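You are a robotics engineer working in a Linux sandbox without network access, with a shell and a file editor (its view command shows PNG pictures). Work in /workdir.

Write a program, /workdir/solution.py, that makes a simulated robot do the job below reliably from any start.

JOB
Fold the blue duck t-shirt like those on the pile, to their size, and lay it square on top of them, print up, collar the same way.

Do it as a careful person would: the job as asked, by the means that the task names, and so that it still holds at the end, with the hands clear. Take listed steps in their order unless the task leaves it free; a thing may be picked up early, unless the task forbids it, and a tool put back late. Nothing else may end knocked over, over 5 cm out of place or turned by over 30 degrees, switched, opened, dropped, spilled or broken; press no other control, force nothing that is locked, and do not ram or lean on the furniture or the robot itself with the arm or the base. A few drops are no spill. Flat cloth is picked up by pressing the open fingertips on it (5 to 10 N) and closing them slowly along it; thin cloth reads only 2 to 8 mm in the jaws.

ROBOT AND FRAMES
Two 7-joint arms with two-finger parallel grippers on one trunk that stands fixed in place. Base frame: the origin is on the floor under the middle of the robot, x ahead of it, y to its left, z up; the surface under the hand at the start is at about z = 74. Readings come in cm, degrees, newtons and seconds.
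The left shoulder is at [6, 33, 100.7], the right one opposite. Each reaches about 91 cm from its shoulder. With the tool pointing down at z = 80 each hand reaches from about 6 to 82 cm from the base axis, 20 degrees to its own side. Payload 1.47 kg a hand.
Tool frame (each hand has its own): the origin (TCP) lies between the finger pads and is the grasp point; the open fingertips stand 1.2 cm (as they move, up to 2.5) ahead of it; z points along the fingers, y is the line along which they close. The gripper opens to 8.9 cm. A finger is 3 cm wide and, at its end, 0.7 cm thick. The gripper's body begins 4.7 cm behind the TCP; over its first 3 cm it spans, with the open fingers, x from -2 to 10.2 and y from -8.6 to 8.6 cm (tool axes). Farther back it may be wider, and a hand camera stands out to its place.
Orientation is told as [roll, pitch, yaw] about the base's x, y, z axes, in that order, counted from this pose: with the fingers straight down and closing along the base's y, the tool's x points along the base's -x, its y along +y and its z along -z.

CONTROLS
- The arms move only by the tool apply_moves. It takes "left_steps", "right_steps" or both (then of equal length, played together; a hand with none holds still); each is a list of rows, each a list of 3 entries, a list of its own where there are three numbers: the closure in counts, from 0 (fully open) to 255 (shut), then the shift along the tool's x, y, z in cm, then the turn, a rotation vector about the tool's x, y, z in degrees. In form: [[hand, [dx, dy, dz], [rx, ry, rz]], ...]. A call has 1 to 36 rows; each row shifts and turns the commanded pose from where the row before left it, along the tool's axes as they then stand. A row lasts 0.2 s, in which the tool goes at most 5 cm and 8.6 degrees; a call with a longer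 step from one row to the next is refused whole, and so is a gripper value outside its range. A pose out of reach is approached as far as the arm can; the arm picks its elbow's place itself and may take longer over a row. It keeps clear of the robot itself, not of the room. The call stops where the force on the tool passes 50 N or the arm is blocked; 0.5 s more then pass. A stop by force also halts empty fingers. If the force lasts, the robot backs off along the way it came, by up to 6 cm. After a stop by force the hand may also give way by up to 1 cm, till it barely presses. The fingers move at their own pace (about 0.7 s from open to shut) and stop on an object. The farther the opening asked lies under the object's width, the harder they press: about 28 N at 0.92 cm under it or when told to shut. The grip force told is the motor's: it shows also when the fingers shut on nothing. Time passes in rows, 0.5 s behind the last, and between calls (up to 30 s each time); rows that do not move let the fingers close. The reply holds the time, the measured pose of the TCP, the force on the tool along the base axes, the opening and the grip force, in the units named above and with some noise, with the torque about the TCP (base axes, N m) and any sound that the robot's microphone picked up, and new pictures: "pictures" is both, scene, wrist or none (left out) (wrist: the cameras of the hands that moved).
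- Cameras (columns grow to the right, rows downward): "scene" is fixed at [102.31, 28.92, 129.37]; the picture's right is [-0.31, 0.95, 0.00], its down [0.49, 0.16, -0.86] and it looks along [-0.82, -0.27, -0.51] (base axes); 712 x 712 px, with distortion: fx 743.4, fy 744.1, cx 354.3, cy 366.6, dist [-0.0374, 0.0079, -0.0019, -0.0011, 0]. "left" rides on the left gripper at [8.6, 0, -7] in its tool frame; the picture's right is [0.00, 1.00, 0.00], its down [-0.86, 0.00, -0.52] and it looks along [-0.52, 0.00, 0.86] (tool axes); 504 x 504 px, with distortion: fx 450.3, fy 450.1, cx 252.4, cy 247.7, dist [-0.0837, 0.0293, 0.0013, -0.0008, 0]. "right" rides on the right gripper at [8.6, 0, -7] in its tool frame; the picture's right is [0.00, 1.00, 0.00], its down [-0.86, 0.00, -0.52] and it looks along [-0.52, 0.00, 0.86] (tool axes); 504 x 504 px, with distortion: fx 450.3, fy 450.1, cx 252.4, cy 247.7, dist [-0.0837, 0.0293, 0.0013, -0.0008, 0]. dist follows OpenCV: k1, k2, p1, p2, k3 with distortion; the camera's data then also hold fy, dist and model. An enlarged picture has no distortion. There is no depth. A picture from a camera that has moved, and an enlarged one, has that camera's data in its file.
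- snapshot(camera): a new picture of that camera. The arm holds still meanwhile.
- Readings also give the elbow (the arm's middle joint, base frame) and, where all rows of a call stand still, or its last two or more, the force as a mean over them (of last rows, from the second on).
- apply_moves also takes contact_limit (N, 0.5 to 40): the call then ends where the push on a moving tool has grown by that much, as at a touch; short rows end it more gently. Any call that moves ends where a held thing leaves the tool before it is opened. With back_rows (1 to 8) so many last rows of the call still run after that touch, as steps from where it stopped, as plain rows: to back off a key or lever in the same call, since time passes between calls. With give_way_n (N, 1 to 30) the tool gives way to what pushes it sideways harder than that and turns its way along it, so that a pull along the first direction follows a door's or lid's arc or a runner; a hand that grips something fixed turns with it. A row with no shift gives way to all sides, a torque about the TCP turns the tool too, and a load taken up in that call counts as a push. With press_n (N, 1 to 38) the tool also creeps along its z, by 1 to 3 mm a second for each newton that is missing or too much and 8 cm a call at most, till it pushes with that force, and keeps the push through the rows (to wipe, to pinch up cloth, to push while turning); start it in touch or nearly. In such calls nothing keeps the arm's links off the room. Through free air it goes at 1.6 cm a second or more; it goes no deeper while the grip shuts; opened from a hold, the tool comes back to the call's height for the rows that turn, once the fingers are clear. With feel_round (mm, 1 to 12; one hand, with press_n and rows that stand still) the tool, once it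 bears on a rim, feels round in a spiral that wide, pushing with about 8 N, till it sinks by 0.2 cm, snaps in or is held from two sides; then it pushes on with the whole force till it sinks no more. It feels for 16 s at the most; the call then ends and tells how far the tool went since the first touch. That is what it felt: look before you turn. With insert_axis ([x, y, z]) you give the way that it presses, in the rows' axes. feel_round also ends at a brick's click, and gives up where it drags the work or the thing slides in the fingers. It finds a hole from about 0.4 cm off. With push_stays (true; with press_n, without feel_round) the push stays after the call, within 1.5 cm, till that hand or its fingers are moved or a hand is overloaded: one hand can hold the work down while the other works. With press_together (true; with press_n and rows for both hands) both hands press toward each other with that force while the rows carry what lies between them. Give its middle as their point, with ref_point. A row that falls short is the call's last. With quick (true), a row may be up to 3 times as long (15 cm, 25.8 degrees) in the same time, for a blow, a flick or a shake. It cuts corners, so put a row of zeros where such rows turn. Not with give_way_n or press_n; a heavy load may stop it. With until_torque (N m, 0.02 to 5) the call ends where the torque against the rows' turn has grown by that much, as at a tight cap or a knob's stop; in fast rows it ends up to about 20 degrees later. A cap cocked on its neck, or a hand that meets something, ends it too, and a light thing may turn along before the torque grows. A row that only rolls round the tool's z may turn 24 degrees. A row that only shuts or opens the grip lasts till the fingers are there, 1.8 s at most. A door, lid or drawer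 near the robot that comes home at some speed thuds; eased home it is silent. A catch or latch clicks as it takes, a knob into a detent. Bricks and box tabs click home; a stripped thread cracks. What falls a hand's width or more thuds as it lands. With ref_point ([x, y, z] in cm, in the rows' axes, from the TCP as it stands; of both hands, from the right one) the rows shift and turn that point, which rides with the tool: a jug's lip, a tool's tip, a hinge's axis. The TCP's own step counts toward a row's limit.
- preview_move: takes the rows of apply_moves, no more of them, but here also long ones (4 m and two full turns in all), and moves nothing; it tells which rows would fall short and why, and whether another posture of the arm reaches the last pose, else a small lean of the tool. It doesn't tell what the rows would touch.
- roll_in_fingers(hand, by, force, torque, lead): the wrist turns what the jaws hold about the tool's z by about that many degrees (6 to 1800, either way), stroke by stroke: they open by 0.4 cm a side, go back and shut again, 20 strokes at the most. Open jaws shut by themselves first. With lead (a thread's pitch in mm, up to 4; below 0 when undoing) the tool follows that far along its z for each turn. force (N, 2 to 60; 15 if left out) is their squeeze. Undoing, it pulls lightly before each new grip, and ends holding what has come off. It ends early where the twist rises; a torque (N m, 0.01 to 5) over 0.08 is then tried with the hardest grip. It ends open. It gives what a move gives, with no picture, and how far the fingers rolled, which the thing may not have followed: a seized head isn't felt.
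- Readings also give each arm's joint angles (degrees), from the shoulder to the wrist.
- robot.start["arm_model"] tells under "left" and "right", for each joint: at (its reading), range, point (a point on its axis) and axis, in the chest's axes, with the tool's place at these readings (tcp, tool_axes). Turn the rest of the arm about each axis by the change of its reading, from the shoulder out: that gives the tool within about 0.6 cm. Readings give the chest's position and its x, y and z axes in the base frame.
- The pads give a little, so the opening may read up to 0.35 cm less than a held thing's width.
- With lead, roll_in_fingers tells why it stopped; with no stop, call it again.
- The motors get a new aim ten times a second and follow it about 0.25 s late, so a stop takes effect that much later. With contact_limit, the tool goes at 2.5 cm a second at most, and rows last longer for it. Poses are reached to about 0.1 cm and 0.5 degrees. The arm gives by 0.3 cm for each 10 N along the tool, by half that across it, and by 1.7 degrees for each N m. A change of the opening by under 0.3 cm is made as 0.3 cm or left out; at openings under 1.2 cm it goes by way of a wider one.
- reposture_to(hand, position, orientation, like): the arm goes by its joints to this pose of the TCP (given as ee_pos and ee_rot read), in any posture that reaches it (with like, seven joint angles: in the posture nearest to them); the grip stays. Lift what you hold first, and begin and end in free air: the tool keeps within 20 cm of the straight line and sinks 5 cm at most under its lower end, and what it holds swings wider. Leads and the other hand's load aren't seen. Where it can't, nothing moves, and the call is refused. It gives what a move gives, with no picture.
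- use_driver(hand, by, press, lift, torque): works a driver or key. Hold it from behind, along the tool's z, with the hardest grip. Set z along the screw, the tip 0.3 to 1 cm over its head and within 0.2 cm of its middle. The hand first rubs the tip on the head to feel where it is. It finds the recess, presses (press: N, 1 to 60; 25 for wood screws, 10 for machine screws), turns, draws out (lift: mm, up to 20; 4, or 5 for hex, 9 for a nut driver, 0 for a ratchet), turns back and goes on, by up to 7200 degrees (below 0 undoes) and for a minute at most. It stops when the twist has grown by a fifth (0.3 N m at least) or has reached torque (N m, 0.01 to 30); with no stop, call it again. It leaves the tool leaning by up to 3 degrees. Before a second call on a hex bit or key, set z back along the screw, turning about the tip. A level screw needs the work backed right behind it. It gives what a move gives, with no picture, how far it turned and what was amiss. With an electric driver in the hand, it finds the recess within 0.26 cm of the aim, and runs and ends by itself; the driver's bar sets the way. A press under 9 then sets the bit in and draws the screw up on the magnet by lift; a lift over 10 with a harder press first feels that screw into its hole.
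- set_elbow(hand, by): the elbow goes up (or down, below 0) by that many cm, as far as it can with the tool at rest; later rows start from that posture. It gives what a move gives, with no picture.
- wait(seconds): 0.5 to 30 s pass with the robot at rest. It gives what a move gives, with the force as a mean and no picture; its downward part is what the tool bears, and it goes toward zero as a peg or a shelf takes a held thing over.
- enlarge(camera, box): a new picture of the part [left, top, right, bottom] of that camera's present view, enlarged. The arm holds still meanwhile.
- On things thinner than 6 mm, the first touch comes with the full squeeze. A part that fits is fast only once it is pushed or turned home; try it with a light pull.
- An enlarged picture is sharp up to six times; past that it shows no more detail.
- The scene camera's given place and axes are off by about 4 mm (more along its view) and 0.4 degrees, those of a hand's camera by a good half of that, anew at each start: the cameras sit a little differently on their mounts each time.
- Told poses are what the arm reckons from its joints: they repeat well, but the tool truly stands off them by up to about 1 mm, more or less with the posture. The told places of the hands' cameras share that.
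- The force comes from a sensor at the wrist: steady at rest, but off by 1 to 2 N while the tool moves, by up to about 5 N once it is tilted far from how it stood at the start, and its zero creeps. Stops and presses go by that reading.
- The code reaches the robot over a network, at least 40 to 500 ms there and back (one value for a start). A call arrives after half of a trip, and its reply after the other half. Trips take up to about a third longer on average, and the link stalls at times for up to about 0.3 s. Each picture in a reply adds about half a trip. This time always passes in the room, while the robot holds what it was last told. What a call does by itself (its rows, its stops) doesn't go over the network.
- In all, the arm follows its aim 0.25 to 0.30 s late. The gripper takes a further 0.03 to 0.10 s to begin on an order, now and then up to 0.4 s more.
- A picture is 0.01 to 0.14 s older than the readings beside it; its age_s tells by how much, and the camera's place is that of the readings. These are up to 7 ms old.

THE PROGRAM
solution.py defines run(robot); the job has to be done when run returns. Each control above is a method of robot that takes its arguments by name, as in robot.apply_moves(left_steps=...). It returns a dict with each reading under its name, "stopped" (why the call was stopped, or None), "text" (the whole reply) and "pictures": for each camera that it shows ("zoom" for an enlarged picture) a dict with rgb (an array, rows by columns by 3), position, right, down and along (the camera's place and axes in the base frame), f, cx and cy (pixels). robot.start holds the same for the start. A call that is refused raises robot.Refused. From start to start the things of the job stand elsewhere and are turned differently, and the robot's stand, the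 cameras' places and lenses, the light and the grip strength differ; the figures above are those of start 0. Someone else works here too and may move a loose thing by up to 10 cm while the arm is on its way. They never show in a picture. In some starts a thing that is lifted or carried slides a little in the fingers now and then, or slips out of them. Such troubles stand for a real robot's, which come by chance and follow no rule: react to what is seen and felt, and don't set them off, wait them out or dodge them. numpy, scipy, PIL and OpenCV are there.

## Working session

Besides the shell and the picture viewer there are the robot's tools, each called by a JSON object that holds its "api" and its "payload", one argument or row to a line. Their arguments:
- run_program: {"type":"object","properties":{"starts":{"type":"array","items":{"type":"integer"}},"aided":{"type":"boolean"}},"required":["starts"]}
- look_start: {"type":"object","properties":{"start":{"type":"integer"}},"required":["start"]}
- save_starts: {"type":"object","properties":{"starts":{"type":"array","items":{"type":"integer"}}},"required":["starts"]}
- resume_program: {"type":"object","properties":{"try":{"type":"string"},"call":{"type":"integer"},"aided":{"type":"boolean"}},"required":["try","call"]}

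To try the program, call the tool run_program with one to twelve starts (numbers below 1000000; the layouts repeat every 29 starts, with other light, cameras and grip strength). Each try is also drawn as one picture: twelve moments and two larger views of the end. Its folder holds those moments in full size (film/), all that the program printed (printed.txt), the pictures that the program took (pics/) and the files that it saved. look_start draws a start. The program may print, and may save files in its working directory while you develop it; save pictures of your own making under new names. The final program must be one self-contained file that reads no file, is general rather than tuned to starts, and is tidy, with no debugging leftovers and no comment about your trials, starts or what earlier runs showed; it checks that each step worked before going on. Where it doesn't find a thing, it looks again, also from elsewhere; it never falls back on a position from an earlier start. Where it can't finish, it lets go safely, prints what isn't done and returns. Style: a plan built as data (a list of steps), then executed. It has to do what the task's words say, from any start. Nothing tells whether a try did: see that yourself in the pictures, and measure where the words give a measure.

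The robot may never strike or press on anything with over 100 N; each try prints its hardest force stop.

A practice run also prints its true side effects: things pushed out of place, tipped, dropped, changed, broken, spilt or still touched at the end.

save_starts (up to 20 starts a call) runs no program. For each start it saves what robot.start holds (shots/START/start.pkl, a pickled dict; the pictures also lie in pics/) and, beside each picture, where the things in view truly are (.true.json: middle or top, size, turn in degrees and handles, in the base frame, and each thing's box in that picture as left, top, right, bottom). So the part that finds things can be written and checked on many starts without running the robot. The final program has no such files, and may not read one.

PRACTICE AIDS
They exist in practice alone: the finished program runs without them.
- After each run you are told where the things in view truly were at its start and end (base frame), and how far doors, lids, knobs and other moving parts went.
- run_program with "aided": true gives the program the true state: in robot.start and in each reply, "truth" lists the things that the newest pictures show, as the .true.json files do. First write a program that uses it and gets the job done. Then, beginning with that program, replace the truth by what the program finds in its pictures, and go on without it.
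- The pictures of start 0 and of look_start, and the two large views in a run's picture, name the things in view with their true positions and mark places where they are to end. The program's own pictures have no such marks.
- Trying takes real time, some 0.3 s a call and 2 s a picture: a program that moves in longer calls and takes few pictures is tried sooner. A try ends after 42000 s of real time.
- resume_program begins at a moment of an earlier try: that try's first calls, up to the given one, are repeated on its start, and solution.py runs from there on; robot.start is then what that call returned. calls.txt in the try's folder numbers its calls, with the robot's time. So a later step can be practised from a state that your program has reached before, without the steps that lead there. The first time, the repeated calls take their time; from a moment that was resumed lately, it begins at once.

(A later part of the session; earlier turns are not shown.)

```bash
cd /workdir; sed -n 1,330p dev/p3.py
```

```text
# ---------------------------------------------------------------- handling cloth

# Where the open fingertips are set down, and how far they draw along while they shut.
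Spot = namedtuple('Spot', 'point yaw lean draw', defaults=(UPRIGHT, np.zeros(2)))
# A place of the fingertips while laying: cm along the way (the last is about 0), cm over the
# ground, degrees that the fingers trail, the longest row, and degrees that the collar's end lags.
Station = namedtuple('Station', 'along height trail step lag', defaults=(0, 4.8, 0))

LAY_DIAGONAL = [Station(-30, 33.5), Station(0, 2.5, 0, 6)]
LAY_FLAT = [Station(-42, 38.5), Station(-11, 9, 15, 5.5), Station(0, 1.5, 25, 4.6)]
# The far side goes down on the way out; the way back lays the middle over it.
LAY_SIDES = [Station(3.2, 35), Station(-15.8, 15, lag=1.5), Station(-22.8, 8, 0, 3.5, 1.5),
             Station(-22.8, 8, lag=1.5), Station(-18.8, 12, lag=1.5), Station(-13.8, 13.5, lag=1.5),
             Station(-2.8, 4.5, 16), Station(0, 1.3, 20, 2.5)]
LAY_HALF = [Station(-19, 21), Station(-3, 4, 12), Station(0, 1.6, 15, 2.5)]
LAY_PACKET = [Station(-17.4, 26), Station(-17.4, 20), Station(-13.4, 15.5, 4, 3),
              Station(-3.4, 4.5, 20, 3), Station(0, 1.3, 24, 2.5)]
# The opened fingers brush on along the ground, which lays the pinched ridge flat.
SWEEP = [Station(0.3, 0.1), Station(1.2, 0.3), Station(4.5, 0.3, 0, 2), Station(5.5, 8)]


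def pinch(spots, z, opening):
    """Legs that come from free air, set the open fingers on the cloth and shut them along it."""
    def at(part):
        return {hand: touching(spot.point + spot.draw * part / 5, z + 0.11 * (part % 2),
                               spot.yaw, leans[hand], opening * (1 - part / 5))
                for hand, spot in spots.items()}
    leans = {}
    for hand, spot in spots.items():
        # Only a lean along the fingers' width keeps both of them on the cloth.
        share = towards(spot.yaw) @ outward(hand, spot.point)
        leans[hand] = lean_to_reach(hand, np.r_[spot.point, z + 3], spot.lean,
                                    towards(spot.yaw) * np.sign(share), 50 * abs(share))
    down = at(0)
    return [Leg({hand: hover(hand, pose, z + 20) for hand, pose in down.items()}),
            Leg(shifted(down, up=5), opening), Leg(shifted(down, up=1), step=4), Leg(down, rows=2),
            *[Leg(at(part), opening * (1 - part / 5)) for part in range(1, 6)]]


class Hold:
    """How the hands stand to the cloth they hold: a place, yaw and lean each, in its own frame."""

    def __init__(self, **grips):
        self.grips = grips

    def at(self, middle, angle, z, lean=UPRIGHT):
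        axes, poses = frame(angle), {}
        for hand, (offset, yaw, own_lean) in self.grips.items():
            tips, wanted = np.r_[middle + offset @ axes, z], own_lean @ axes + lean
            if len(self.grips) == 1:
                # Cloth that hangs from one hand stays straight only under a forward lean.
                most = 70 * (axes[0] @ outward(hand, tips)) - wanted @ axes[0]
                wanted = lean_to_reach(hand, tips, wanted, axes[0], max(most, 0))
            poses[hand] = tips_at(hand, tips, z, angle + yaw, wanted)
        return poses

    def lift(self, start, angle, ground, end, end_angle, z, step=8):
        """Legs that raise the cloth and take it to where it is to hang."""
        return [Leg(self.at(start + (end - start) * done, angle + (end_angle - angle) * done,
                            ground + (z - ground) * risen), step=step if done else 4.8)
                for done, risen in ((0, 0.35), (0.15, 0.8), (0.4, 1), (0.7, 1), (1, 1))]

    def lay(self, end, angle, way, ground, stations):
        """Legs that lower the hanging cloth along a way, let it go and rise into free air."""
        last = stations[-1]
        brush = [Station(s.along, s.height + last.height, last.trail, s.step) for s in SWEEP]
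        side = way @ frame(angle)[1]
        legs = [Leg(self.at(end + way * s.along, angle - side * s.lag, ground + s.height,
                            -way * s.trail), 3.0 if i >= len(stations) else None, s.step)
                for i, s in enumerate(stations + brush)][1:]
        clear = {hand: hover(hand, pose, ground + 20) for hand, pose in legs[-1].poses.items()}
        return legs + [Leg(clear)]

    def carry(self, start, angle, ground, end, end_angle, way, end_ground, stations, step=8):
        hang = end + way * stations[0].along
        return (self.lift(start, angle, ground, hang, end_angle, end_ground + stations[0].height, step),
                self.lay(end, end_angle, way, end_ground, stations))


def stretch(hand, points):
    """How far places lie outside the ring in which a hand works well on the table."""
    distance = norm(points - SHOULDER[hand][:2])
    return excess(distance, 66) + excess(40, distance)


def wrist_turn(hand, points, yaw):
    """How far from the middle of its range the wrist stands at a yaw."""
    return wrap(yaw - heading(points - SHOULDER[hand][:2]) - 180)


def easy_yaw(hand, start, yaw, end, turn):
    """Of a yaw and its opposite, the one that leaves the wrist most room before and after a turn."""
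    return easy_yaws(hand, (start + end) / 2, yaw + turn / 2)[0] - turn / 2


# ---------------------------------------------------------------- the job

class Job:
    """The steps of the job and their checks."""

    CREASE = 8.2    # from the shirt's middle line to a side fold

    def __init__(self, robot):
        self.arms = Arms(robot)
        self.table = 74.0
        self.front = self.left = None       # the table's edges
        self.tray = self.tray_home = None   # x, y and heading
        self.pile = self.pile_top = None
        self.place = self.heading = None    # where the shirt should be, and its collar's heading
        self.shirt = self.neck = self.hem = self.box = None
        self.face_down = False

    # -- the room to work in

    @property
    def right(self):
        return self.tray[1] + TRAY_SIZE[0] / 2

    def floor(self, points):
        return self.table + TRAY_HEIGHT * (points[..., 1] < self.right + 3)

    def overhang(self, points):
        """For each place: how far it lies over the front edge, and beyond the room's sides."""
        return (excess(self.front + 1, points[..., 0]),
                excess(points[..., 1], self.left - 1) + excess(self.right + 3, points[..., 1]))

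    def grid(self, near, far, spacing=4):
        """Places on the free part of the table."""
        return np.array(list(product(np.arange(self.front + near, self.front + far, spacing),
                                     np.arange(self.right + 10, self.left - 8, spacing))))

    def rest(self, hand):
        return {hand: tips_at(hand, [36, 42 * SIDE[hand]], self.table + 36)}

    # -- looking

    def pictures(self, place, height):
        """Pictures of a place from above, by each hand that is near enough."""
        hands = HANDS if place[1] > -40 else ['right']
        poses = self.rest('left')
        for hand in hands:
            point = place + [-6, 15 * SIDE[hand] * (len(hands) - 1)]
            poses[hand] = view_pose(hand, point, self.table + height, np.r_[place, self.table])
        self.arms.settle(poses)
        self.arms.go([Leg(poses, OPEN)])
        return [self.arms.picture(hand) for hand in hands]

    def look(self, height=50, thickness=0.4):
        """Finds the shirt; where it is not wholly in view, looks again, then elsewhere."""
        places = [self.place, np.array([self.front + 25, self.left - 35]), self.tray[:2],
                  self.pile.middle]
        for attempt in range(6):
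            ground = self.pile_top if norm(places[0] - self.pile.middle) < 10 else self.table
            pictures = self.pictures(places[0], max(height, 58) if attempt else height)
            self.shirt = find_cloth(pictures, places[0], ground + thickness)
            if self.shirt is None:
                places = places[1:] + places[:1]
                continue
            self.place = places[0] = self.shirt.middle
            log('look', self.place, 'area', round(self.shirt.area), 'duck', len(self.shirt.duck) // PPC ** 2, self.shirt.whole)  # dev
            if self.shirt.whole or attempt:
                return
        raise Setback('the shirt is not in view')

    def survey(self):
        """Finds the table's edges, the tray with the shirt, and the pile."""
        for y in (0, -25, 20):
            middle = np.array([52.0, y])
            poses = {hand: view_pose(hand, middle + [-10, 19 * SIDE[hand]], self.table + 61,
                                     np.r_[middle + [0, 15 * SIDE[hand]], self.table])
                     for hand in HANDS}
            self.arms.settle(poses)
            pictures = [self.arms.picture(hand) for hand in HANDS]
            shirt = find_cloth(pictures, middle, self.table + 4)
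            if shirt is not None:
                break
        else:
            raise Setback('the shirt is not in view')
        self.place = shirt.middle
        self.tray = find_tray(pictures, shirt.middle, self.table + TRAY_HEIGHT)
        self.front, self.left = find_edges(pictures, shirt.middle, self.table)
        log('edges', self.front, self.left)  # dev
        for offset in (-80, -55, -105):
            if self.find_pile(shirt.middle + [0, offset]):
                return
        raise Setback('the pile is not in view')

    def find_pile(self, near):
        """Measures the top shirt of the pile; its print lies toward the fold, off the collar."""
        z, pictures = self.table + 4, []
        for offset, height in (([-5, 15], 54), ([0, 16], 36), ([-12, -8], 36)):
            self.arms.settle({'right': view_pose('right', near + offset, self.table + height,
                                                 np.r_[near, z])})
            pictures.append(self.arms.picture('right'))
            top = find_cloth(pictures[-1:], near, z, 'green')
            if top is None or len(top.duck) < 25 * PPC ** 2:
                return False
            near = top.middle
        self.pile_top = find_height(pictures[1:], near, z, 'green')
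        top = find_cloth(pictures[1:], near, self.pile_top, 'green')
        self.pile = find_box(top, heading(top.middle - top.duck.mean(0)))
        log('pile', float(self.pile_top), *self.pile[:4], round(self.pile.bulge, 2), round(self.pile.fill, 2))  # dev
        self.pile_top = 78.3  # dev
        top = find_cloth(pictures[1:], near, self.pile_top, 'green')  # dev
        self.pile = find_box(top, heading(top.middle - top.duck.mean(0)))  # dev
        log('pile at 78.3', *self.pile[:4])  # dev
        return top.whole

    # -- the tray

    def slide_tray(self, goal):
        """Takes the tray by its right wall and slides it; gives the place that it came from."""
        arms, rim = self.arms, self.table + TRAY_HEIGHT

        def grip(tray, yaw):
            wall = tray[:2] + towards(tray[2]) * (TRAY_SIZE[0] / 2 - 0.2)
            return {'right': np.r_[wall, rim - 0.8, yaw, UPRIGHT]}
        for _ in range(3):
            pictures = self.pictures(self.tray[:2], 56)
            self.tray = find_tray(pictures, self.tray[:2], rim)
            start = grip(self.tray, self.tray[2] - 90)
            arms.settle({**self.rest('left'), 'right': hover('right', start['right'], rim + 16)})
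            arms.go([Leg(shifted(start, up=5), 4.8)])
            arms.go([Leg(start)], contact_limit=8)
            if not arms.reply['stopped']:
                arms.go([Leg(start, 0.0)])
            if arms.holding() and norm(arms.reply['right_wrist_force'][:2]) < 15:
                break
            arms.go([Leg({'right': arms.aim['right']}, 4.8), Leg(shifted(start, up=16))])
        else:
            raise Setback('the fingers did not get the wall of the tray')
        origin, end = self.tray, grip(goal, goal[2] - 90)
        arms.go([Leg(shifted(start, up=0.3)), Leg(shifted(end, up=0.3)), Leg(end), Leg(end, 4.8),
                 Leg(shifted(end, up=8)), Leg({'right': hover('right', end['right'], rim + 16)})])
        self.tray = find_tray(self.pictures(goal[:2], 48), goal[:2], rim)
        return origin

    def park_tray(self):
        goal = np.array([max(min(self.tray[0], 57), self.front + 16),
                         max(self.pile.middle[1] + 31, -60), -90])
        origin = self.slide_tray(goal)
        if self.tray_home is None:
            self.tray_home = origin
        self.place = self.tray[:2]
        if norm(self.tray[:2] - goal[:2]) > 4:
            raise Setback('the tray did not come along')
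        self.arms.settle({**self.rest('left'), 'right': tips_at('right', [45, self.right + 16], self.table + 20)})  # dev
        self.arms.go([Leg({'right': tips_at('right', [48, self.right + 16], self.table + 2)}, 0.0)])  # dev
        self.arms.go([Leg({'right': tips_at('right', [48, self.right + 16], self.table - 1.5)}, step=0.3)], contact_limit=4)  # dev
        log('touch', round(self.arms.reply['right_ee_pos'][2] - TIP, 2), self.arms.reply['right_wrist_force'])  # dev
        self.arms.go([Leg({'right': tips_at('right', [48, self.right + 16], self.table + 20)})])  # dev

    def return_tray(self):
        self.slide_tray(self.tray_home)
        if (norm(self.tray[:2] - self.tray_home[:2]) > 2.5
                or abs(wrap(self.tray[2] - self.tray_home[2], 180)) > 10):
            raise Setback('the tray is not back in its place')

    # -- from a heap to a flat shirt

    def grab(self):
        """Takes the shirt by its middle with the nearer hand; gives that hand."""
        arms = self.arms
        for depth in (4.8, 2.5, 0.6):
            in_tray = norm(self.place - self.tray[:2]) < 14
            self.look(42, 6 if in_tray else 1)
            point, outline = self.shirt.middle, self.shirt.outline
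            if cv2.pointPolygonTest(np.float32(outline), tuple(map(float, point)), True) < 2:
                edge = outline[np.argmin(norm(outline - point))]
                point = find_tip(outline[norm(outline - edge) < 5], unit(point - edge))[0]
            hand = min(HANDS, key=lambda hand: radius(hand, point))
            z = (self.table + depth if in_tray else self.table + 0.1
                 if norm(point - self.pile.middle) > 14 else self.pile_top + 0.5)
            legs = pinch({hand: Spot(point, easy_yaws(hand, point, 0)[0])}, z, 6.5)
            arms.settle({**self.rest(OTHER[hand]), **legs[0].poses})
            arms.go(legs[1:4] + [Leg(legs[3].poses, 0.0)])
            if arms.holding():
                return hand
            arms.go([legs[1], legs[0]])
        raise Setback('the fingers did not get the shirt')

    def lay_rope(self, hand, height):
        """Hangs the shirt from one hand and lowers it stretched out toward that hand's side."""
        arms, other, side = self.arms, OTHER[hand], SIDE[hand]
        x = np.clip(self.front + 22, 48, 56)
        end = (max(self.right + 10, -32) if hand == 'right'
               else np.clip(self.right + 50, 22, self.left + 3))
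        start = end - side * (height - 14) / 0.85
        here = arms.aim[hand]
        yaw = np.clip(here[3], -250, 250)
        point = here[:2] + np.clip([x - 3, start] - here[:2], -6, 6)
        wait = {other: tips_at(other, [36, side * min(side * start - 32, -42)], self.table + 40)}
        view = view_pose(other, np.array([x - 8, start - 3 * side]), self.table + 46,
                         np.array([x, start + 12 * side, self.table]))
        arms.go([Leg({hand: tips_at(hand, point, self.table + height - 8, yaw), **wait}, step=9),
                 Leg({hand: tips_at(hand, [x - 3, start], self.table + height, yaw)}, step=8),
                 Leg({other: wait[other]}, OPEN, rows=2)])
        arms.check_hold([hand])
        self.place = np.array([x, (start + end) / 2])
        arms.go([Leg({hand: tips_at(hand, [x, end], self.table + 14, yaw), other: view}, step=8)],
                pictures='wrist')
        arms.check_hold([hand])
        return arms.reply['pictures'][other]

    def take_tip(self, hand, picture):
        """Pinches the end of the rope that lies farthest from the other hand."""
        arms, way = self.arms, np.array([0, SIDE[hand]])
        view = arms.aim[hand]
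        for depth in (2.6, 3.6):
            rope = find_cloth([picture], self.place, self.table + 0.5)
            if rope is None:
                raise Setback('the shirt is not in view')
            tip, inward = find_tip(rope.outline, way)
            yaw = np.clip(270 * SIDE[hand] + wrap(heading(inward) - heading(-way)), -285, 285)
            log('tip', hand, tip, inward)  # dev
            legs = pinch({hand: Spot(tip + inward * depth, yaw)}, self.table + 0.05, 5.5)
            arms.go([legs[1]._replace(step=12)])
            arms.go(legs[2:])
            if hand in arms.holding():
                return
            arms.go([legs[1], Leg({hand: view}, OPEN, 12)])
            picture = arms.picture(hand)
        raise Setback('the fingers did not get the end of the shirt')

    def shake_out(self):
        """Passes the shirt from end to end till it hangs by two far corners, and lays it down."""
        arms = self.arms
        hand = self.grab()
        for passes in range(5):
            picture = self.lay_rope(hand, 53 if passes else 47)
```

```bash
cd /workdir; sed -n '331,$p' dev/p3.py
```

```text
            self.take_tip(OTHER[hand], picture)
            span = norm(arms.aim['left'][:3] - arms.aim['right'][:3])
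            log('span', float(span))  # dev
            if passes and span > 31 or passes == 4:
                break
            arms.go([Leg({hand: arms.aim[hand]}, 5.0, rows=2)])
            hand = OTHER[hand]
        hold = Hold(**{hand: (np.array([0, side * (span + 1) / 2]), 270 * side, UPRIGHT)
                       for hand, side in SIDE.items()})
        end = np.array([max(self.front + 2, 36), np.clip(-5, self.right + 26, self.left - 24)])
        hang, down = LAY_DIAGONAL
        back = np.array([-1.0, 0])
        arms.go([Leg(hold.at(end - 22 * back, 0, self.table + hang.height), step=8),
                 Leg(hold.at(end + hang.along * back, 0, self.table + hang.height), rows=3)])
        arms.check_hold(HANDS)
        laid = hold.at(end, 0, self.table + down.height)
        apart = {hand: hover(hand, pose, self.table + 20) for hand, pose in laid.items()}
        arms.go([Leg(laid, step=down.step), Leg(shifted(laid, up=0.2), 5.4, rows=2), Leg(apart, step=8)])
        self.place, self.face_down = end - 14 * back, False
        self.look()

    def shoulder(self, side, reach):
        """A place on a shoulder's edge, the edge's outward normal, and how far out it lies."""
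        outline, corner = self.shirt.outline, self.neck.ends[side > 0]
        for out in np.arange(reach, 3.9, -0.5):
            count = int(out / STRIDE)
            edge = outline[(corner + side * np.arange(6, count + 7)) % len(outline)]
            if np.ptp(edge @ towards(heading(edge[-1] - edge[0]) + 90)) < 0.9:
                break
        return edge[-7], heading(side * (edge[-1] - edge[-13])) - 90, out

    def spread(self):
        """Lifts the shirt by its shoulders and lays it out flat, print up."""
        flat = self.shirt.area > 1150
        edges = {side: self.shoulder(side, 9.5 if flat else 7.5) for side in (-1, 1)}
        (right, _, right_out), (left, _, left_out) = edges.values()
        span = NECK_WIDTH + 0.89 * (right_out + left_out) - 2
        angle = heading(left - right) - 90
        start = (left + right) / 2 - 2.2 * towards(angle)
        flip = 180 * self.face_down
        log('shoulders', left, right, edges[1][1:], edges[-1][1:], 'span', float(span), 'flip', flip)  # dev

        def build(left_side, turn, end, wrists):
            spots, grips = {}, {}
            for hand, wrist in zip(HANDS, wrists):
                side = left_side * SIDE[hand]
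                point, normal, _ = edges[side]
                slope = wrap(normal - angle)
                yaw = easy_yaws(hand, (point + end) / 2, angle + 90 + (turn + slope) / 2)[wrist]
                yaw -= (turn + slope) / 2
                spots[hand] = Spot(point - 1.2 * towards(normal), yaw + slope,
                                   draw=-1.4 * towards(normal))
                grips[hand] = np.array([0, side * span / 2]), yaw - angle, np.array([0, -side * 16])
            return (pinch(spots, self.table + 0.05, 4.0),
                    *Hold(**grips).carry(start, angle, self.table, end, angle + turn,
                                         towards(angle + turn + flip), self.table, LAY_FLAT))
        options, ends = [], self.grid(4, 56)
        for left_side, slant in product((1, -1), range(-60, 61, 15)):
            abreast = 90 - 90 * left_side
            crossed = wrap(angle - abreast)
            if abs(crossed) > 115:
                continue
            axes = frame(abreast + slant + flip)

            def at(up, across):
                return ends + np.array([up, across]) @ axes
            costs = excess(abs(crossed), 60) / 10 + abs(slant) / 30
            for hand in HANDS:
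                across = left_side * SIDE[hand] * span / 2 * (-1 if flip else 1)
                costs = costs + 0.5 * stretch(hand, at(4, across)) + 0.2 * stretch(hand, at(-42, across))
            for side in (-1, 1):
                for point, weight in ((at(-38, 16 * side), 0.4), (at(-10, 22 * side), 0.3),
                                      (at(3, 8 * side), 3)):
                    over, beyond = self.overhang(point)
                    costs += weight * over + 0.03 * over ** 2 + beyond
                costs += self.overhang(at(-42, 16 * side))[1]
            costs += np.min([3 * self.overhang(at(-40, 11 * side))[0]
                             + 0.3 * stretch(hand, at(-36, 8 * side))
                             + 0.3 * stretch(OTHER[hand], at(1, 8 * side))
                             for side, hand in product((-1, 1), HANDS)], 0)
            options += [(costs[i] + sum(wrists), left_side, slant - crossed, ends[i], wrists)
                        for i in np.argsort(costs)[:16] for wrists in product((0, 1), repeat=2)]
        choice = self.arms.choose(options, build, self.floor)
        self.heading = angle + choice[1] + flip
        self.perform(build(*choice), choice[2] - 17 * towards(self.heading))
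        self.look(54)
        self.face_down = len(self.shirt.duck) < 15 * PPC ** 2

    # -- folding

    def perform(self, stages, place):
        """Pinches, lifts and lays, checking the hold in between."""
        arms, (take, lift, lay) = self.arms, stages
        arms.settle(take[0].poses)
        arms.go(take[1:])
        arms.check_hold(take[0].poses)
        self.place = place
        arms.go(lift + [lift[-1]])
        arms.check_hold(take[0].poses)
        self.arms.picture('scene')  # dev
        arms.go(lay)

    def fold_sides(self):
        """Lifts the shirt along one side fold, so that this side hangs under; laying it down
        out and back puts the other side under too."""
        axes = frame(heading(self.neck.middle - self.hem.mean(0)))
        creases = {side: (self.neck.middle + np.array([-3, side * self.CREASE]) @ axes,
                          self.hem.mean(0) + side * self.CREASE * unit(self.hem[1] - self.hem[0])
                          + 2 * axes[0]) for side in (-1, 1)}

        def build(side, upper, end_angle, middle):
            top, bottom = creases[side]
            angle = 90 * SIDE[upper] + wrap(heading(top - bottom) - 90 * SIDE[upper])
            half = norm(top - bottom) / 2 + 0.25
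            way = towards(end_angle + 90 * side)
            end = middle + way * (self.CREASE - 2.2)
            spots, grips = {}, {}
            for hand, point, along in ((upper, top, half), (OTHER[upper], bottom, -half)):
                yaw = easy_yaw(hand, point, angle, end + along * towards(end_angle), end_angle - angle)
                spots[hand] = Spot(point, yaw)
                grips[hand] = np.array([along, 0]), yaw - angle, UPRIGHT
            return (pinch(spots, self.table + 0.05, 5.0),
                    *Hold(**grips).carry((top + bottom) / 2, angle, self.table, end, end_angle, way,
                                         self.table, LAY_SIDES))
        options, middles = [], self.grid(11, 44, 3)
        for side, end_angle in product((-1, 1), (-39, -32, -25, 25, 32, 39, 75, 80, 85)):
            top, bottom = creases[side]
            upper = 'left' if end_angle > 0 else 'right'
            crossed = abs(wrap(heading(top - bottom) - 90 * SIDE[upper]))
            if crossed > 115 or min(top[0], bottom[0]) < self.front + 2:
                continue

            def at(up, across):
                return middles + np.array([up, across * side]) @ frame(end_angle)
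            costs = (excess(crossed, 60) / 10 + 0.4 * stretch(upper, top)
                     + 0.4 * stretch(OTHER[upper], bottom) + excess(35, abs(end_angle)) / 5)
            for hand, up in ((upper, 19), (OTHER[upper], -19)):
                costs = costs + 0.5 * stretch(hand, at(up, 10)) + 0.3 * stretch(hand, at(up, -17))
                costs += 0.5 * excess(norm(middles - SHOULDER[hand][:2]), 62)
                costs += sum(sum(self.overhang(at(up * 1.15, across))) for across in (-9, 9))
                costs += 0.5 * self.overhang(at(up, -24))[1]
                costs += excess(abs(wrist_turn(hand, at(0, 6 * side * SIDE[hand]),
                                               end_angle - 90 * SIDE[hand])), 152) / 2
            costs += abs(wrap(end_angle - heading(top - bottom))) / 60 + (upper == 'right')
            options += [(costs[i], side, upper, end_angle, middles[i]) for i in np.argsort(costs)[:12]]
        choice = self.arms.choose(options, build, self.floor)
        self.heading = choice[2]
        self.perform(build(*choice), choice[3])
        self.look(46, 0.8)

    def fold_half(self):
        """Lifts the strip across its middle and lays it down with the collar's half on top."""
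        if self.variant == 2: return  # dev
        box = self.box
        start = box.middle + towards(box.heading) * (box.length / 2 - max(box.length / 2 + 0.3, 21.5))
        half = box.width / 2 - 2.2

        def build(end_angle, end):
            spots, grips = {}, {}
            for hand, side in SIDE.items():
                offset, lean = np.array([0, side * half]), np.array([0, -side * 16])
                point = start + offset @ frame(box.heading)
                yaw = (heading(outward(hand, point)) + 180 * side
                       + wrist_turn(hand, point, box.heading - 90 * side))
                spots[hand] = Spot(point, yaw, lean @ frame(box.heading))
                grips[hand] = offset, yaw - box.heading, lean
            return (pinch(spots, self.table + 0.15, 6.0),
                    *Hold(**grips).carry(start, box.heading, self.table, end, end_angle,
                                         -towards(end_angle), self.table, LAY_HALF, 4.8))
        options, ends = [], self.grid(6, 44, 3)
        for end_angle in box.heading + np.arange(-60, 61, 10):
            reach = ends - SHOULDER['right'][:2]
            costs = (0.3 * abs(norm(reach) - 60) + excess(abs(end_angle - heading(reach)), 40) / 20
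                     + abs(end_angle - box.heading) / 20 + 0.1 * norm(ends - start)
                     + excess(heading(reach) - end_angle, 35) / 4)
            for hand in HANDS:
                costs += 0.3 * stretch(hand, ends + 19 * towards(end_angle))
            for corner in product((-6, 20), (-10, 10)):
                costs += sum(self.overhang(ends + np.array(corner) @ frame(end_angle)))
            options += [(costs[i], end_angle, ends[i]) for i in np.argsort(costs)[:12]]
        choice = self.arms.choose(options, build, self.floor)
        self.heading = choice[0]
        self.perform(build(*choice), choice[1] + 9 * towards(self.heading))
        self.look(40, 1.2)

    def stack(self):
        """Takes the folded shirt by the middle of its fold and lays it on the pile."""
        box, axes = self.box, frame(self.box.heading)
        self.arms.settle(self.rest('left'))
        fold = box.middle - axes[0] * box.length / 2
        bite, length = 2.3, box.length
        if self.variant == 2: fold, bite, length = box.middle + axes[0] * (box.length / 2 - 21.6), 3.3, 21.6  # dev
        end_angle = box.heading + wrap(self.pile.heading - box.heading)
        end = self.pile.middle + towards(end_angle) * (bite - length / 2)

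        def build(yaw, tilt):
            spot = Spot(fold + 1.6 * axes[0], box.heading + yaw, np.array([12, -tilt]) @ axes,
                        1.8 * axes[0])
            if self.variant == 3: spot = spot._replace(lean=np.array([26, -tilt]) @ axes)  # dev
            hold = Hold(right=(np.zeros(2), yaw, np.array([0, -tilt])))
            take = pinch({'right': spot}, self.table + 0.05, 5.0)
            up = [Leg(hold.at(fold + along * axes[0], box.heading, self.table + height, trail * axes[0]), step=3)
                  for along, height, trail in ((7, 6, 14), (16, 23, 0))]
            if self.variant == 2:  # dev
                take = pinch({'right': Spot(fold, box.heading + yaw, np.array([0, -tilt]) @ axes)}, self.table + 0.2, 8.6)  # dev
                up = [Leg(hold.at(fold, box.heading, self.table + height), step=3) for height in (10, 23)]  # dev
            lift, lay = hold.carry(fold + (0 if self.variant == 2 else 16) * axes[0], box.heading, self.table + 23, end, end_angle,
                                   -towards(end_angle), self.pile_top, LAY_PACKET, 4.8)
            return take, up + lift[1:], lay
        options = [(tilt / 6 + (yaw > -200), yaw, tilt) for yaw in (-270, -90) for tilt in range(0, 37, 6)]
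        choice = self.arms.choose(options, build, self.floor)
        self.heading = end_angle
        self.perform(build(*choice), self.pile.middle)
        self.look(40, 1.2)

    # -- checks on the last look

    def neck_shows(self):
        self.neck = find_neck(self.shirt)
        log('neck', *self.neck[:3])  # dev
        return self.neck.misfit < 8 and self.shirt.area > 600

    def lies_flat(self):
        if not self.neck_shows():
            return False
        self.hem = find_hem(self.shirt, self.neck, self.front)
        return self.hem is not None and len(self.shirt.duck) > 40 * PPC ** 2

    def is_folded(self, length, slack):
        """Whether the shirt is a full rectangle of the pile's width, collar and print in the middle."""
        box = self.box = find_box(self.shirt, self.heading)
        neck = find_neck(self.shirt, shoulders=False)
        axes = frame(box.heading)
        log('box', *box[:4], 'bulge', float(box.bulge), 'fill', round(box.fill, 2), 'notch', float(neck.misfit), None if neck.middle is None else axes @ (neck.middle - box.middle), 'duck', axes @ (self.shirt.duck.mean(0) - box.middle) if len(self.shirt.duck) else None)  # dev
        return (abs(box.width - self.pile.width) < TOLERANCE + slack
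                and abs(box.length - length) < TOLERANCE + slack and box.bulge < 1.5 + slack
                and box.fill > 0.88 - 0.04 * slack and len(self.shirt.duck) > 40 * PPC ** 2)

    def is_strip(self):
        return self.is_folded(BODY_LENGTH + 0.5, 1.5)

    def is_packet(self):
        if self.variant == 2: return self.is_strip()  # dev
        return self.is_folded(self.pile.length, 1.5)

    def is_stacked(self):
        ok = self.is_folded(self.pile.length, 0) and norm(self.box.middle - self.pile.middle) < 2
        log('stacked', ok, frame(self.pile.heading) @ (self.box.middle - self.pile.middle), float(wrap(self.box.heading - self.pile.heading)))  # dev
        self.arms.robot.enlarge(camera='right', box=[120, 120, 384, 384])  # dev
        return True or ok

    # -- when something went wrong

    def let_go(self):
        """Sets down on the table whatever the hands hold, and takes them into free air."""
        arms = self.arms
        high = {hand: arms.aim[hand] for hand in arms.holding()
                if arms.aim[hand][2] > self.table + 10}
        if high:
            middle = np.mean([pose[:2] for pose in high.values()], 0)
            self.place = np.clip(middle, [self.front + 14, self.right + 20], [64, self.left - 20])
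            shift = self.place - middle
            arms.go([Leg({hand: tips_at(hand, pose[:2] + shift, z or pose[2], pose[3])
                          for hand, pose in high.items()}) for z in (None, self.table + 7)])
        here = dict(arms.aim)
        arms.go([Leg(here, 5.0, rows=2), Leg(shifted(here, up=2)),
                 Leg({hand: hover(hand, pose, max(pose[2], self.table + 22))
                      for hand, pose in here.items()})])


# Each step has so many tries. Where the check of a step fails, the work goes on behind the last
# step whose check still holds.
Step = namedtuple('Step', 'name action check tries')
PLAN = [
    Step('find the shirt and the pile', Job.survey, None, 2),
    Step('slide the tray aside', Job.park_tray, None, 3),
    Step('shake the shirt out', Job.shake_out, Job.neck_shows, 2),
    Step('lay it flat, print up', Job.spread, Job.lies_flat, 3),
    Step('fold the sides under', Job.fold_sides, Job.is_strip, 1),
    Step('fold it in half', Job.fold_half, Job.is_packet, 1),
    Step('lay it on the pile', Job.stack, Job.is_stacked, 1),
    Step('slide the tray back', Job.return_tray, None, 3),
]


def attempt(job, index):
    """Does one step of the plan; gives the index of the step that is due after it."""
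    step = PLAN[index]
    log('STEP', step.name, 't', job.arms.reply['time'], 'real', round(time.time() - T0))  # dev
    try:
        step.action(job)
    except (Setback, job.arms.robot.Refused) as why:
        print('%s: %s' % (step.name, why))
        log('SETBACK', why)  # dev
        job.let_go()
        if step.check is None:
            return index
        job.look()
    while PLAN[index].check and not PLAN[index].check(job):
        index -= 1
    return index + 1


def run(robot):
    job = Job(robot)
    job.variant = (1, 2, 3, 1, 3, 1)[int(abs(robot.start['pictures']['scene']['f']) * 10) % 6]  # dev
    log('variant', job.variant)  # dev
    index, tries = 0, [0] * len(PLAN)
    while index < len(PLAN) and tries[index] < PLAN[index].tries:
        tries[index] += 1
        index = attempt(job, index)
    if index < len(PLAN):
        print('Not done: ' + '; '.join(step.name for step in PLAN[index:]))
```

```bash
cd /workdir; cat tools/flow.py; cat tools/looks.py tools/ed.py tools/sheet.py; cat tmp/all.py; ls runs | tr '\n' ' '; nproc
```

```text
"""Dry run of the whole plan with made-up outlines. usage: flow.py F L [variant] [face] [-v]"""
import sys,pickle,time,numpy as np,io
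sys.path[:0]=['/workdir/tools','/workdir']
import mock, solution as S
K=pickle.load(open('/workdir/tmp/cloths.pkl','rb'))
def moved(c,frm,a0,to,a1,duck=True):
    R=S.frame(a0).T@S.frame(a1); f=lambda p:(p-frm)@R+to
    m=f(c[1]); return S.Cloth(f(c[0]),m,c[2],m+np.zeros((4000 if duck else 0,2)),True)
def rect(m,a,l,w,duck=True):
    t=np.linspace(-.5,.5,int(l*4),endpoint=False); u=np.linspace(-.5,.5,int(w*4),endpoint=False)
    P=np.concatenate([np.stack([t*l,-w/2+0*t],1),np.stack([l/2+0*u,u*w],1),np.stack([-t*l,w/2+0*t],1),np.stack([-l/2+0*u,-u*w],1)])
    return S.Cloth(m+P@S.frame(a),np.array(m,float),l*w*.96,m-4*S.towards(a)+np.zeros((4000 if duck else 0,2)),True)
def flow(F,L,variant=1,face='up',verbose=False,mirror=False):
    m=mock.Mock(0,render=False); out=[]; W=dict(kind='heap',tray=np.array([F+22.,L-35,-75]),face=face)
    S.log=lambda *a: out.append(' '.join(str(np.round(x,1).tolist() if isinstance(x,(np.ndarray,float)) else x) for x in a))
    job=S.Job(m); job.variant=variant
    def cloth(pics,middle,z,colour='blue',**k):
        if colour=='green': return rect(np.array([F+21.,L-116]),2,21.3,17.3)
        k=W['kind']
        if k=='heap': return rect(W['tray'][:2],0,20,20)
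        if k=='rope':
            h=W['hand']; p=job.arms.aim[h][:2]; n=22 if W['n']==1 else 33.5
            return rect(p-[0,S.SIDE[h]*n/2],90,n,3)
        if k=='diag':
            c=moved(K['008_start1/pics/024'],np.array([54.,-3]),0,W['at'],0,False)
            if mirror: f=lambda p:p*[1,-1]+[0,2*W['at'][1]]; c=c._replace(outline=f(c.outline)[::-1],middle=f(c.middle))
            return c
        if k=='flat': return moved(K['009_start1/pics/053'],np.array([56.,-.6]),184,W['at'],job.heading,W['face']=='up')
        if k=='strip': return rect(W['at'],job.heading,42.5,16.3)
        return rect(W['at'],job.heading,21.5,16.3)
    S.find_cloth=cloth; S.find_tray=lambda *a:W['tray'].copy(); S.find_edges=lambda *a:(float(F),float(L)); S.find_height=lambda *a:78.3
    pics=job.pictures
    def pictures(place,h):
        fr=sys._getframe(1)
        if fr.f_code.co_name=='slide_tray' and 'end' in fr.f_locals: W['tray']=np.array(fr.f_locals['goal'],float)
        return pics(place,h)
    job.pictures=pictures
    rope=job.lay_rope
    def lay_rope(h,*a): W.update(kind='rope',hand=h,n=W.get('n',0)+1); return rope(h,*a)
    job.lay_rope=lay_rope
    look=job.look
    def look2(*a):
        name=sys._getframe(1).f_code.co_name
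        k={'shake_out':'diag','spread':'flat','fold_sides':'strip','fold_half':'packet','stack':'packet'}.get(name)
        if k=='flat' and job.face_down: W['face']='up'
        if k: W.update(kind=k,at=job.place.copy())
        return look(*a)
    job.look=look2
    t=time.time(); i=0; n=0
    while i<len(S.PLAN) and n<12: i=S.attempt(job,i); n+=1
    keep=[l for l in out if verbose or l.startswith(('choose','SETBACK','refused')) or 'WARN' in l or l.startswith('STEP') and 0]
    if not verbose:
        keep=[];step=''
        for l in out:
            if l.startswith('STEP'): step=l[5:20]
            elif l.startswith(('choose','SETBACK')): keep.append('  '+l)
            elif 'WARN' in l: keep.append(f'     {step}: {l.strip()}')
    return f'== F={F} L={L} v{variant} {face} mirror={mirror} steps={n} done={i==len(S.PLAN)} sim={m.t:.0f} cpu={time.time()-t:.0f}\n'+'\n'.join(l[:230] for l in keep)
if __name__=='__main__':
    a=[x for x in sys.argv[1:] if x[0]!='-']
    print(flow(int(a[0]),int(a[1]),int(a[2]) if len(a)>2 else 1,a[3] if len(a)>3 else 'up','-v' in sys.argv,'-m' in sys.argv))
"""Lists the look pairs (left+right consecutive pictures) of a run; ortho sheets."""
import sys,glob,os,re,numpy as np,cv2
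sys.path.insert(0,'/workdir/tools')
import vis,sheet
def pairs(run):
    fs=sorted(glob.glob(f'/workdir/runs/{run}/pics/*.png')); out=[]
    names=[os.path.basename(f)[:-4].split('_') for f in fs]
    i=0
    while i<len(fs):
        n,c=names[i]
        if c=='left' and i+1<len(fs) and names[i+1][1]=='right' and int(names[i+1][0])==int(n)+1: out.append((int(n),'pair',fs[i:i+2])); i+=2
        else: out.append((int(n),c,[fs[i]])); i+=1
    return out
def top(files,x0=15,x1=95,y0=-45,y1=35,z=74.4,ppc=5):
    cs=[vis.load(f) for f in files]
    return vis.mosaic(cs,x0,x1,y0,y1,z,ppc)[:,:,::-1].copy()
if __name__=='__main__':
    for r in sys.argv[1:]: print(r,[(n,k) for n,k,_ in pairs(r)])
class F:
    def __init__(s,p): s.p='/workdir/dev/'+p; s.t=open(s.p).read()
    def rep(s,a,b,n=1):
        assert s.t.count(a)==n,(s.t.count(a),a)
        s.t=s.t.replace(a,b); return s
    def between(s,a,b,new):
        assert s.t.count(a)==1,(s.t.count(a),a)
        i=s.t.index(a); j=s.t.index(b,i) if b else len(s.t); s.t=s.t[:i]+new+s.t[j:]; return s
    def save(s):
        open(s.p,'w').write(s.t)
        open('/workdir/solution.py','w').write(''.join(open(f'/workdir/dev/p{i}.py').read() for i in (1,2,3)))
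import sys, cv2, numpy as np
def sheet(paths, out, cols, w, labels=None):
    ims=[]
    for i,p in enumerate(paths):
        im=cv2.imread(p) if isinstance(p,str) else p
        s=w/max(im.shape[:2])
        im=cv2.resize(im,None,fx=s,fy=s,interpolation=cv2.INTER_AREA)
        t=np.zeros((w,w,3),np.uint8); t[:im.shape[0],:im.shape[1]]=im[:w,:w]
        lab=labels[i] if labels else (p.split('/')[-1] if isinstance(p,str) else str(i))
        cv2.putText(t,lab,(4,16),0,0.5,(0,0,0),3); cv2.putText(t,lab,(4,16),0,0.5,(0,255,255),1)
        ims.append(t)
    while len(ims)%cols: ims.append(np.zeros_like(ims[0]))
    cv2.imwrite(out,np.vstack([np.hstack(ims[i:i+cols]) for i in range(0,len(ims),cols)]))
if __name__=='__main__':
    sheet(sys.argv[4:],sys.argv[1],int(sys.argv[2]),int(sys.argv[3]))
import sys; sys.path.insert(0,'/workdir/tools')
from flow import flow
from multiprocessing import Pool
C=[(18,27),(23,52),(23,32),(28,17),(28,47),(33,47),(33,42),(38,17),(38,32),(43,28)]
def f(a): return flow(*a)
args=[(F,L,int(sys.argv[1]),sys.argv[2],False,'-m' in sys.argv) for F,L in C]
with Pool(2) as p: print('\n'.join(p.map(f,args)))
002_start1 004_start0 005_start1 005_start12 005_start16 005_start2 005_start20 005_start27 005_start3 005_start4 005_start5 005_start6 005_start7 005_start9 006_start0 007_start0 007_start1 007_start12 007_start16 007_start20 007_start24 007_start27 007_start3 007_start4 007_start5 007_start7 007_start9 008_start1 009_start1 010_start0 010_start1 010_start20 010_start3 010_start5 010_start7 011_start0 012_start3 013_start1 014_start1 015_start1 016_start1 017_start0 017_start16 017_start2 017_start20 017_start3 017_start5 018_start0 018_start1 018_start10 018_start11 018_start13 018_start16 018_start2 018_start20 018_start3 018_start5 018_start6 018_start8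 2
```

```bash
cd /workdir; cat tmp/v1.py; echo ------; cat tmp/v2.py; echo -----; cat tmp/v4.py; echo ----; cat tmp/g1.py; echo; cut -c1-200 runs/018_start11/log.txt | grep -v '^  ' | head -80
```

```text
import sys; sys.path.insert(0,'/workdir/tools')
import looks,sheet
L={0:[68,98],1:[69],2:[70,100],3:[70,99],5:[70,101],6:[69],8:[71,101],10:[67,98],11:[69,100],13:[69],16:[68,97],20:[75]}
ims=[];labs=[]
for s,ns in L.items():
    P={n:f for n,k,f in looks.pairs(f'018_start{s}') if k=='pair'}
    for i,n in enumerate(ns):
        ims.append(looks.top(P[n],20,84,-36,28,ppc=5)); labs.append(f's{s} shake{i+1}')
sheet.sheet(ims,'/workdir/tmp/a.png',5,320,labs)
------
import sys; sys.path.insert(0,'/workdir/tools')
import looks,sheet,cv2
L={0:111,1:83,2:113,3:113,6:83,8:114,10:111,11:113,13:83,20:89}
S={0:105,1:77,2:107,3:107,6:77,8:108,10:105,11:107,13:77,20:83}
ims=[];labs=[]
for grp in (list(L)[:5],list(L)[5:]):
  for s in grp:
    P={n:f for n,k,f in looks.pairs(f'018_start{s}') if k=='pair'}
    ims.append(looks.top(P[L[s]],20,100,-45,35,ppc=4)); labs.append(f's{s} flat')
  for s in grp:
    ims.append(cv2.imread(f'/workdir/runs/018_start{s}/pics/{S[s]:03d}_scene.png')); labs.append(f's{s} hang')
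sheet.sheet(ims,'/workdir/tmp/a.png',5,320,labs)
-----
import sys; sys.path.insert(0,'/workdir/tools')
import looks,sheet,cv2,vis,numpy as np
K={0:(148,54,-73.6),2:(138,63.8,-84),11:(150,54.1,-83.5),20:(129,43.8,-63.2)}
ims=[];labs=[]
for row in (0,1):
  for s,(n,x,y) in K.items():
    f=f'/workdir/runs/018_start{s}/pics/{(n if row else 10):03d}_right.png'
    im=looks.top([f],x-16,x+16,y-16,y+16,z=(79.8 if row else 77.7),ppc=12.5)
    a=np.radians(1.8); R=np.array([[np.cos(a),np.sin(a)],[-np.sin(a),np.cos(a)]])
    c=np.array([[1,1],[1,-1],[-1,-1],[-1,1]])*[21.3/2,17.4/2]@R
    cv2.polylines(im,[np.int32(np.stack([(16-c[:,1])*12.5,(16-c[:,0])*12.5],1))],True,(255,255,255),1)
    ims.append(im); labs.append(f's{s}')
sheet.sheet(ims,'/workdir/tmp/a.png',4,400,labs)
----
import sys,re; sys.path[:0]=['/workdir/tools','/workdir']
import looks,vis,sheet,numpy as np,cv2,solution as S
ims=[];labs=[]
for s in (6,13,2,5,3,16,20,10):
    P={n:f for n,k,f in looks.pairs(f'018_start{s}') if k=='pair'}
    t=open(f'/workdir/runs/018_start{s}/log.txt').read()
    x,y,_=eval(re.search(r'tray (\[.*?\])',t).group(1))
    pics=[vis.load(f) for f in P[4]]
    views=[S.TopView(p,np.array([x,y]),50,74) for p in pics]
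    wood=sum(v.masks['wood'] for v in views)/np.maximum(sum(v.seen for v in views),1)
    top=S.largest(S.ndimage.binary_opening(wood>.5,iterations=4))
    im=looks.top(P[4],x-50,x+50,y-50,y+50,z=74,ppc=8)
    cs=cv2.findContours(np.uint8(top[::-1,::-1]),cv2.RETR_LIST,cv2.CHAIN_APPROX_NONE)[0]
    cv2.drawContours(im,cs,-1,(0,0,255),2); ims.append(im); labs.append(f's{s} {S.find_edges(pics,np.array([x,y]),74)}')
sheet.sheet(ims,'/workdir/tmp/a.png',4,400,labs)

variant 3
STEP find the shirt and the pile t 0.0 real 0
tray [59.9, -0.8, -107.5] score 1.4
edges 32.9 32.6
pile 77.8 [54.1, -83.5] 1.6 21.3 17.4 0.3 1.0
pile at 78.3 [54.0, -83.4] 1.6 21.0 17.2
STEP slide the tray aside t 17.0 real 68
tray [59.7, -0.8, -107.5] score 1.3
tray [57.6, -52.2, -89.5] score 0.9
touch 74.0 [-0.2, 0.7, 0.8]
STEP shake the shirt out t 59.3 real 738
look [57.0, -51.4] area 245 duck 0 True
tip left [57.7, -10.9] [-0.3, -1.0]
span 21.5
tip right [54.5, -19.7] [-0.1, 1.0]
span 41.5
look [45.7, -6.6] area 815 duck 0 True
neck 9.5 [54.2, 4.4] 45.7
STEP shake the shirt out t 121.5 real 4263
look [45.7, -6.6] area 800 duck 0 True
tip left [48.6, -13.8] [-0.1, -1.0]
span 20.3
tip right [52.3, -19.8] [-0.3, 0.9]
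span 41.9
look [44.5, -4.8] area 855 duck 0 True
neck 0.1 [53.3, 7.4] 40.7
STEP lay it flat, print up t 188.8 real 7604
shoulders [43.1, 14.3] [58.5, -3.8] (np.float64(70.05990618601845), np.float64(7.5)) (np.float64(15.424470760426516), np.float64(7.5)) span 21.8 flip 0
choose spread 576 120 cost 10.9 strain 0.3 {} 1 4.7 [72.9, 6.3] (0, 0)
look [62.0, -5.4] area 1341 duck 53 True
neck 0.1 [76.7, 10.5] 51.3
flat 47.3 skew -4.0 sides [[-15.7, -15.6, -15.6, -15.5], [15.6, 15.6, 15.6, 15.6]] 8 ends [-42.6, -42.5, -42.5, -42.6, -42.6, -42.6, -42.5] 7 sleeves [-18.4, 18.9]
STEP fold the sides under t 218.5 real 8214
choose fold_sides 144 120 cost 2.0 strain 1.6 {4: 0.8, 10: 0.8} 1 left 85 [55.9, 3.3]
look [56.5, 2.4] area 674 duck 62 True
box [56.8, 3.5] 85.6 42.8 16.2 bulge 0.7 fill 1.0 notch 0.7 [21.2, -0.2] duck [7.4, -0.2]
STEP fold it in half t 245.4 real 8667
choose fold_half 156 120 cost 3.2 strain 2.0 {14: 2.0} 85.6 [53.9, 0.3]
look [54.4, 8.8] area 374 duck 50 True
box [54.4, 9.2] 86.9 22.7 17.5 bulge 0.4 fill 0.9 notch 0.4 [11.4, -1.3] duck [-3.5, -0.7]
STEP lay it on the pile t 278.1 real 9146
choose stack 14 0 cost 0.0 strain 0.0 {} -270 0
look [54.4, -83.8] area 356 duck 63 True
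box [54.6, -83.9] -0.8 22.1 16.9 bulge 0.6 fill 1.0 notch 0.3 [11.1, -1.7] duck [-3.3, -0.3]
stacked True [0.6, -0.5] -2.4
STEP slide the tray back t 304.9 real 9435
tray [57.4, -52.4, -90.0] score 0.9
tray [59.7, -0.4, -107.5] score 1.4
```

View /workdir/start0/pics/000_scene.png

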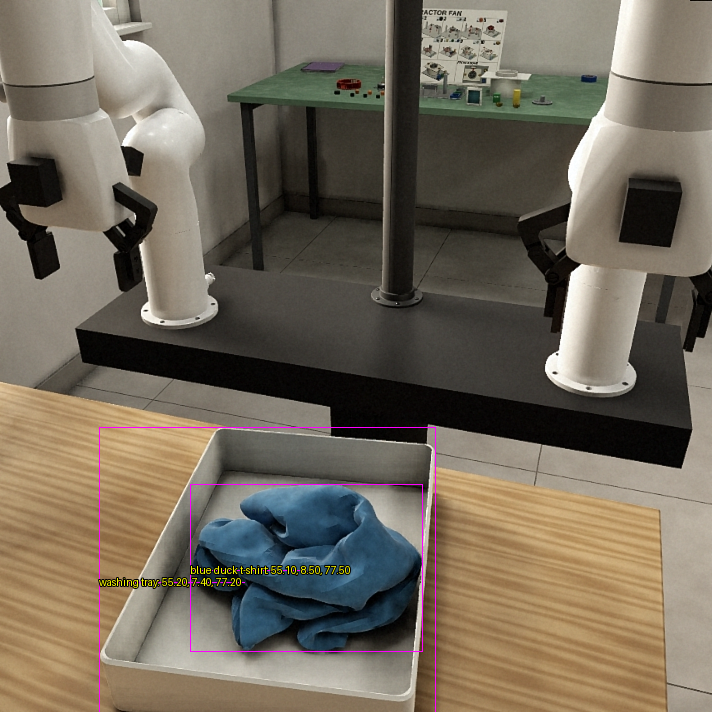

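```bash
cd /workdir; python tmp/v1.py && cp tmp/a.png tmp/diag_sheet.png; python tmp/v4.py && cp tmp/a.png tmp/stack_sheet.png; for s in 0 1 2 3 5 6 8 10 11 13 16 20; do echo "s$s: $(grep -E '^(span|neck|look)' runs/018_start$s/log.txt | cut -c1-48 | head -11 | tr '\n' '|')"; done
```

```text
s0: look [55.0, -41.7] area 243 duck 0 True|span 20.9|span 37.4|look [46.9, -4.6] area 716 duck 0 True|neck 28.9 [57.3, -17.7] -82.6|look [46.9, -4.7] area 701 duck 0 True|span 19.4|span 44.2|look [46.5, -2.5] area 867 duck 2 True|neck 0.1 [54.3, 11.1] 46.4|look [59.6, 6.8] area 1313 duck 58 True|
s1: look [55.5, -51.9] area 249 duck 0 True|span 21.0|span 40.8|look [44.4, -3.3] area 783 duck 0 True|neck 3.0 [50.2, 11.0] 50.8|look [63.1, -5.5] area 1143 duck 57 True|neck 0.4 [77.1, 9.8] 47.4|neck 0.4 [77.1, 9.8] 47.4|look [63.1, -5.5] area 1146 duck 57 True|neck 0.3 [77.0, 9.8] 47.2|neck 0.3 [77.0, 9.8] 47.2|
s2: look [58.4, -52.5] area 244 duck 0 True|span 21.9|span 38.4|look [59.7, -4.7] area 1013 duck 0 True|neck 19.7 [75.7, -11.9] 3.9|look [59.6, -4.7] area 995 duck 0 True|span 23.3|span 40.5|look [55.5, -6.0] area 810 duck 0 True|neck 0.2 [63.8, 5.9] 36.8|look [68.8, -7.3] area 1344 duck 59 True|
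s3: look [50.8, -59.6] area 246 duck 0 True|span 21.6|span 35.4|look [40.7, -8.6] area 566 duck 0 True|neck 15.6 [49.8, -4.8] 25.4|look [40.7, -8.6] area 555 duck 0 True|span 19.5|span 42.1|look [47.1, -5.5] area 917 duck 11 True|neck 0.1 [56.1, 8.0] 43.2|look [55.5, -13.5] area 1348 duck 63 True|
s5: look [56.5, -59.3] area 241 duck 0 True|span 22.6|span 38.1|look [47.8, -5.7] area 557 duck 0 True|neck 8.1 [40.0, -6.2] -174.7|look [47.9, -5.6] area 549 duck 0 True|span 17.6|span 36.9|look [53.0, -6.2] area 1013 duck 0 True|neck inf None None|
s6: look [56.2, -59.4] area 242 duck 0 True|span 21.2|span 42.3|look [46.0, -3.8] area 861 duck 2 True|neck 0.6 [53.9, 10.4] 45.5|look [55.3, -11.7] area 1293 duck 58 True|neck 0.6 [67.7, 7.1] 56.3|look [56.2, 2.7] area 659 duck 39 True|neck 20.5 [49.3, 19.5] -185.0|neck 20.5 [49.3, 19.5] -185.0|look [56.2, 2.6] area 650 duck 55 True|
s8: look [51.4, -51.3] area 252 duck 0 True|span 21.5|span 42.9|look [46.7, -5.3] area 798 duck 5 True|neck 32.7 [58.6, -16.5] -82.4|look [46.7, -5.3] area 786 duck 5 True|span 21.0|span 42.7|look [46.1, -5.2] area 813 duck 0 True|neck 6.8 [52.3, 8.2] 55.9|look [63.6, -3.4] area 1122 duck 39 True|
s10: look [48.6, -59.1] area 248 duck 0 True|span 20.8|span 36.7|look [48.6, -4.8] area 1034 duck 0 True|neck 33.1 [36.9, -24.8] -61.6|look [48.5, -4.7] area 1014 duck 0 True|span 23.2|span 40.8|look [44.2, -7.0] area 823 duck 0 True|neck 0.6 [52.9, 3.9] 36.9|look [48.7, -12.6] area 1351 duck 60 True|
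s11: look [57.0, -51.4] area 245 duck 0 True|span 21.5|span 41.5|look [45.7, -6.6] area 815 duck 0 True|neck 9.5 [54.2, 4.4] 45.7|look [45.7, -6.6] area 800 duck 0 True|span 20.3|span 41.9|look [44.5, -4.8] area 855 duck 0 True|neck 0.1 [53.3, 7.4] 40.7|look [62.0, -5.4] area 1341 duck 53 True|
s13: look [58.3, -51.3] area 249 duck 0 True|span 21.0|span 41.2|look [55.6, -6.2] area 892 duck 2 True|neck 1.1 [65.1, 5.6] 38.8|look [69.9, -6.5] area 1374 duck 63 True|neck 0.3 [79.5, 13.1] 68.3|look [58.1, -0.4] area 677 duck 64 True|look [56.2, 5.9] area 378 duck 29 True|neck 8.4 [57.7, 17.0] 86.1|neck 8.4 [57.7, 17.0] 86.1|
s16: look [41.7, -56.7] area 249 duck 0 True|span 20.7|span 37.8|look [40.9, -6.2] area 582 duck 0 True|neck 12.2 [43.8, -22.6] -70.8|look [41.0, -6.2] area 570 duck 0 True|span 18.9|span 43.7|look [41.9, -7.8] area 490 duck 0 True|neck 8.6 [39.8, -28.0] -70.1|
s20: look [44.2, -31.1] area 246 duck 0 True|span 21.4|span 40.8|look [44.6, 5.6] area 786 duck 0 True|neck 0.1 [52.8, 17.4] 38.9|look [49.9, 10.2] area 1344 duck 61 True|neck 0.2 [71.1, 10.4] -2.1|look [47.9, 12.1] area 665 duck 49 True|look [57.8, 7.6] area 375 duck 51 True|look [41.8, -62.8] area 358 duck 50 True|
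```

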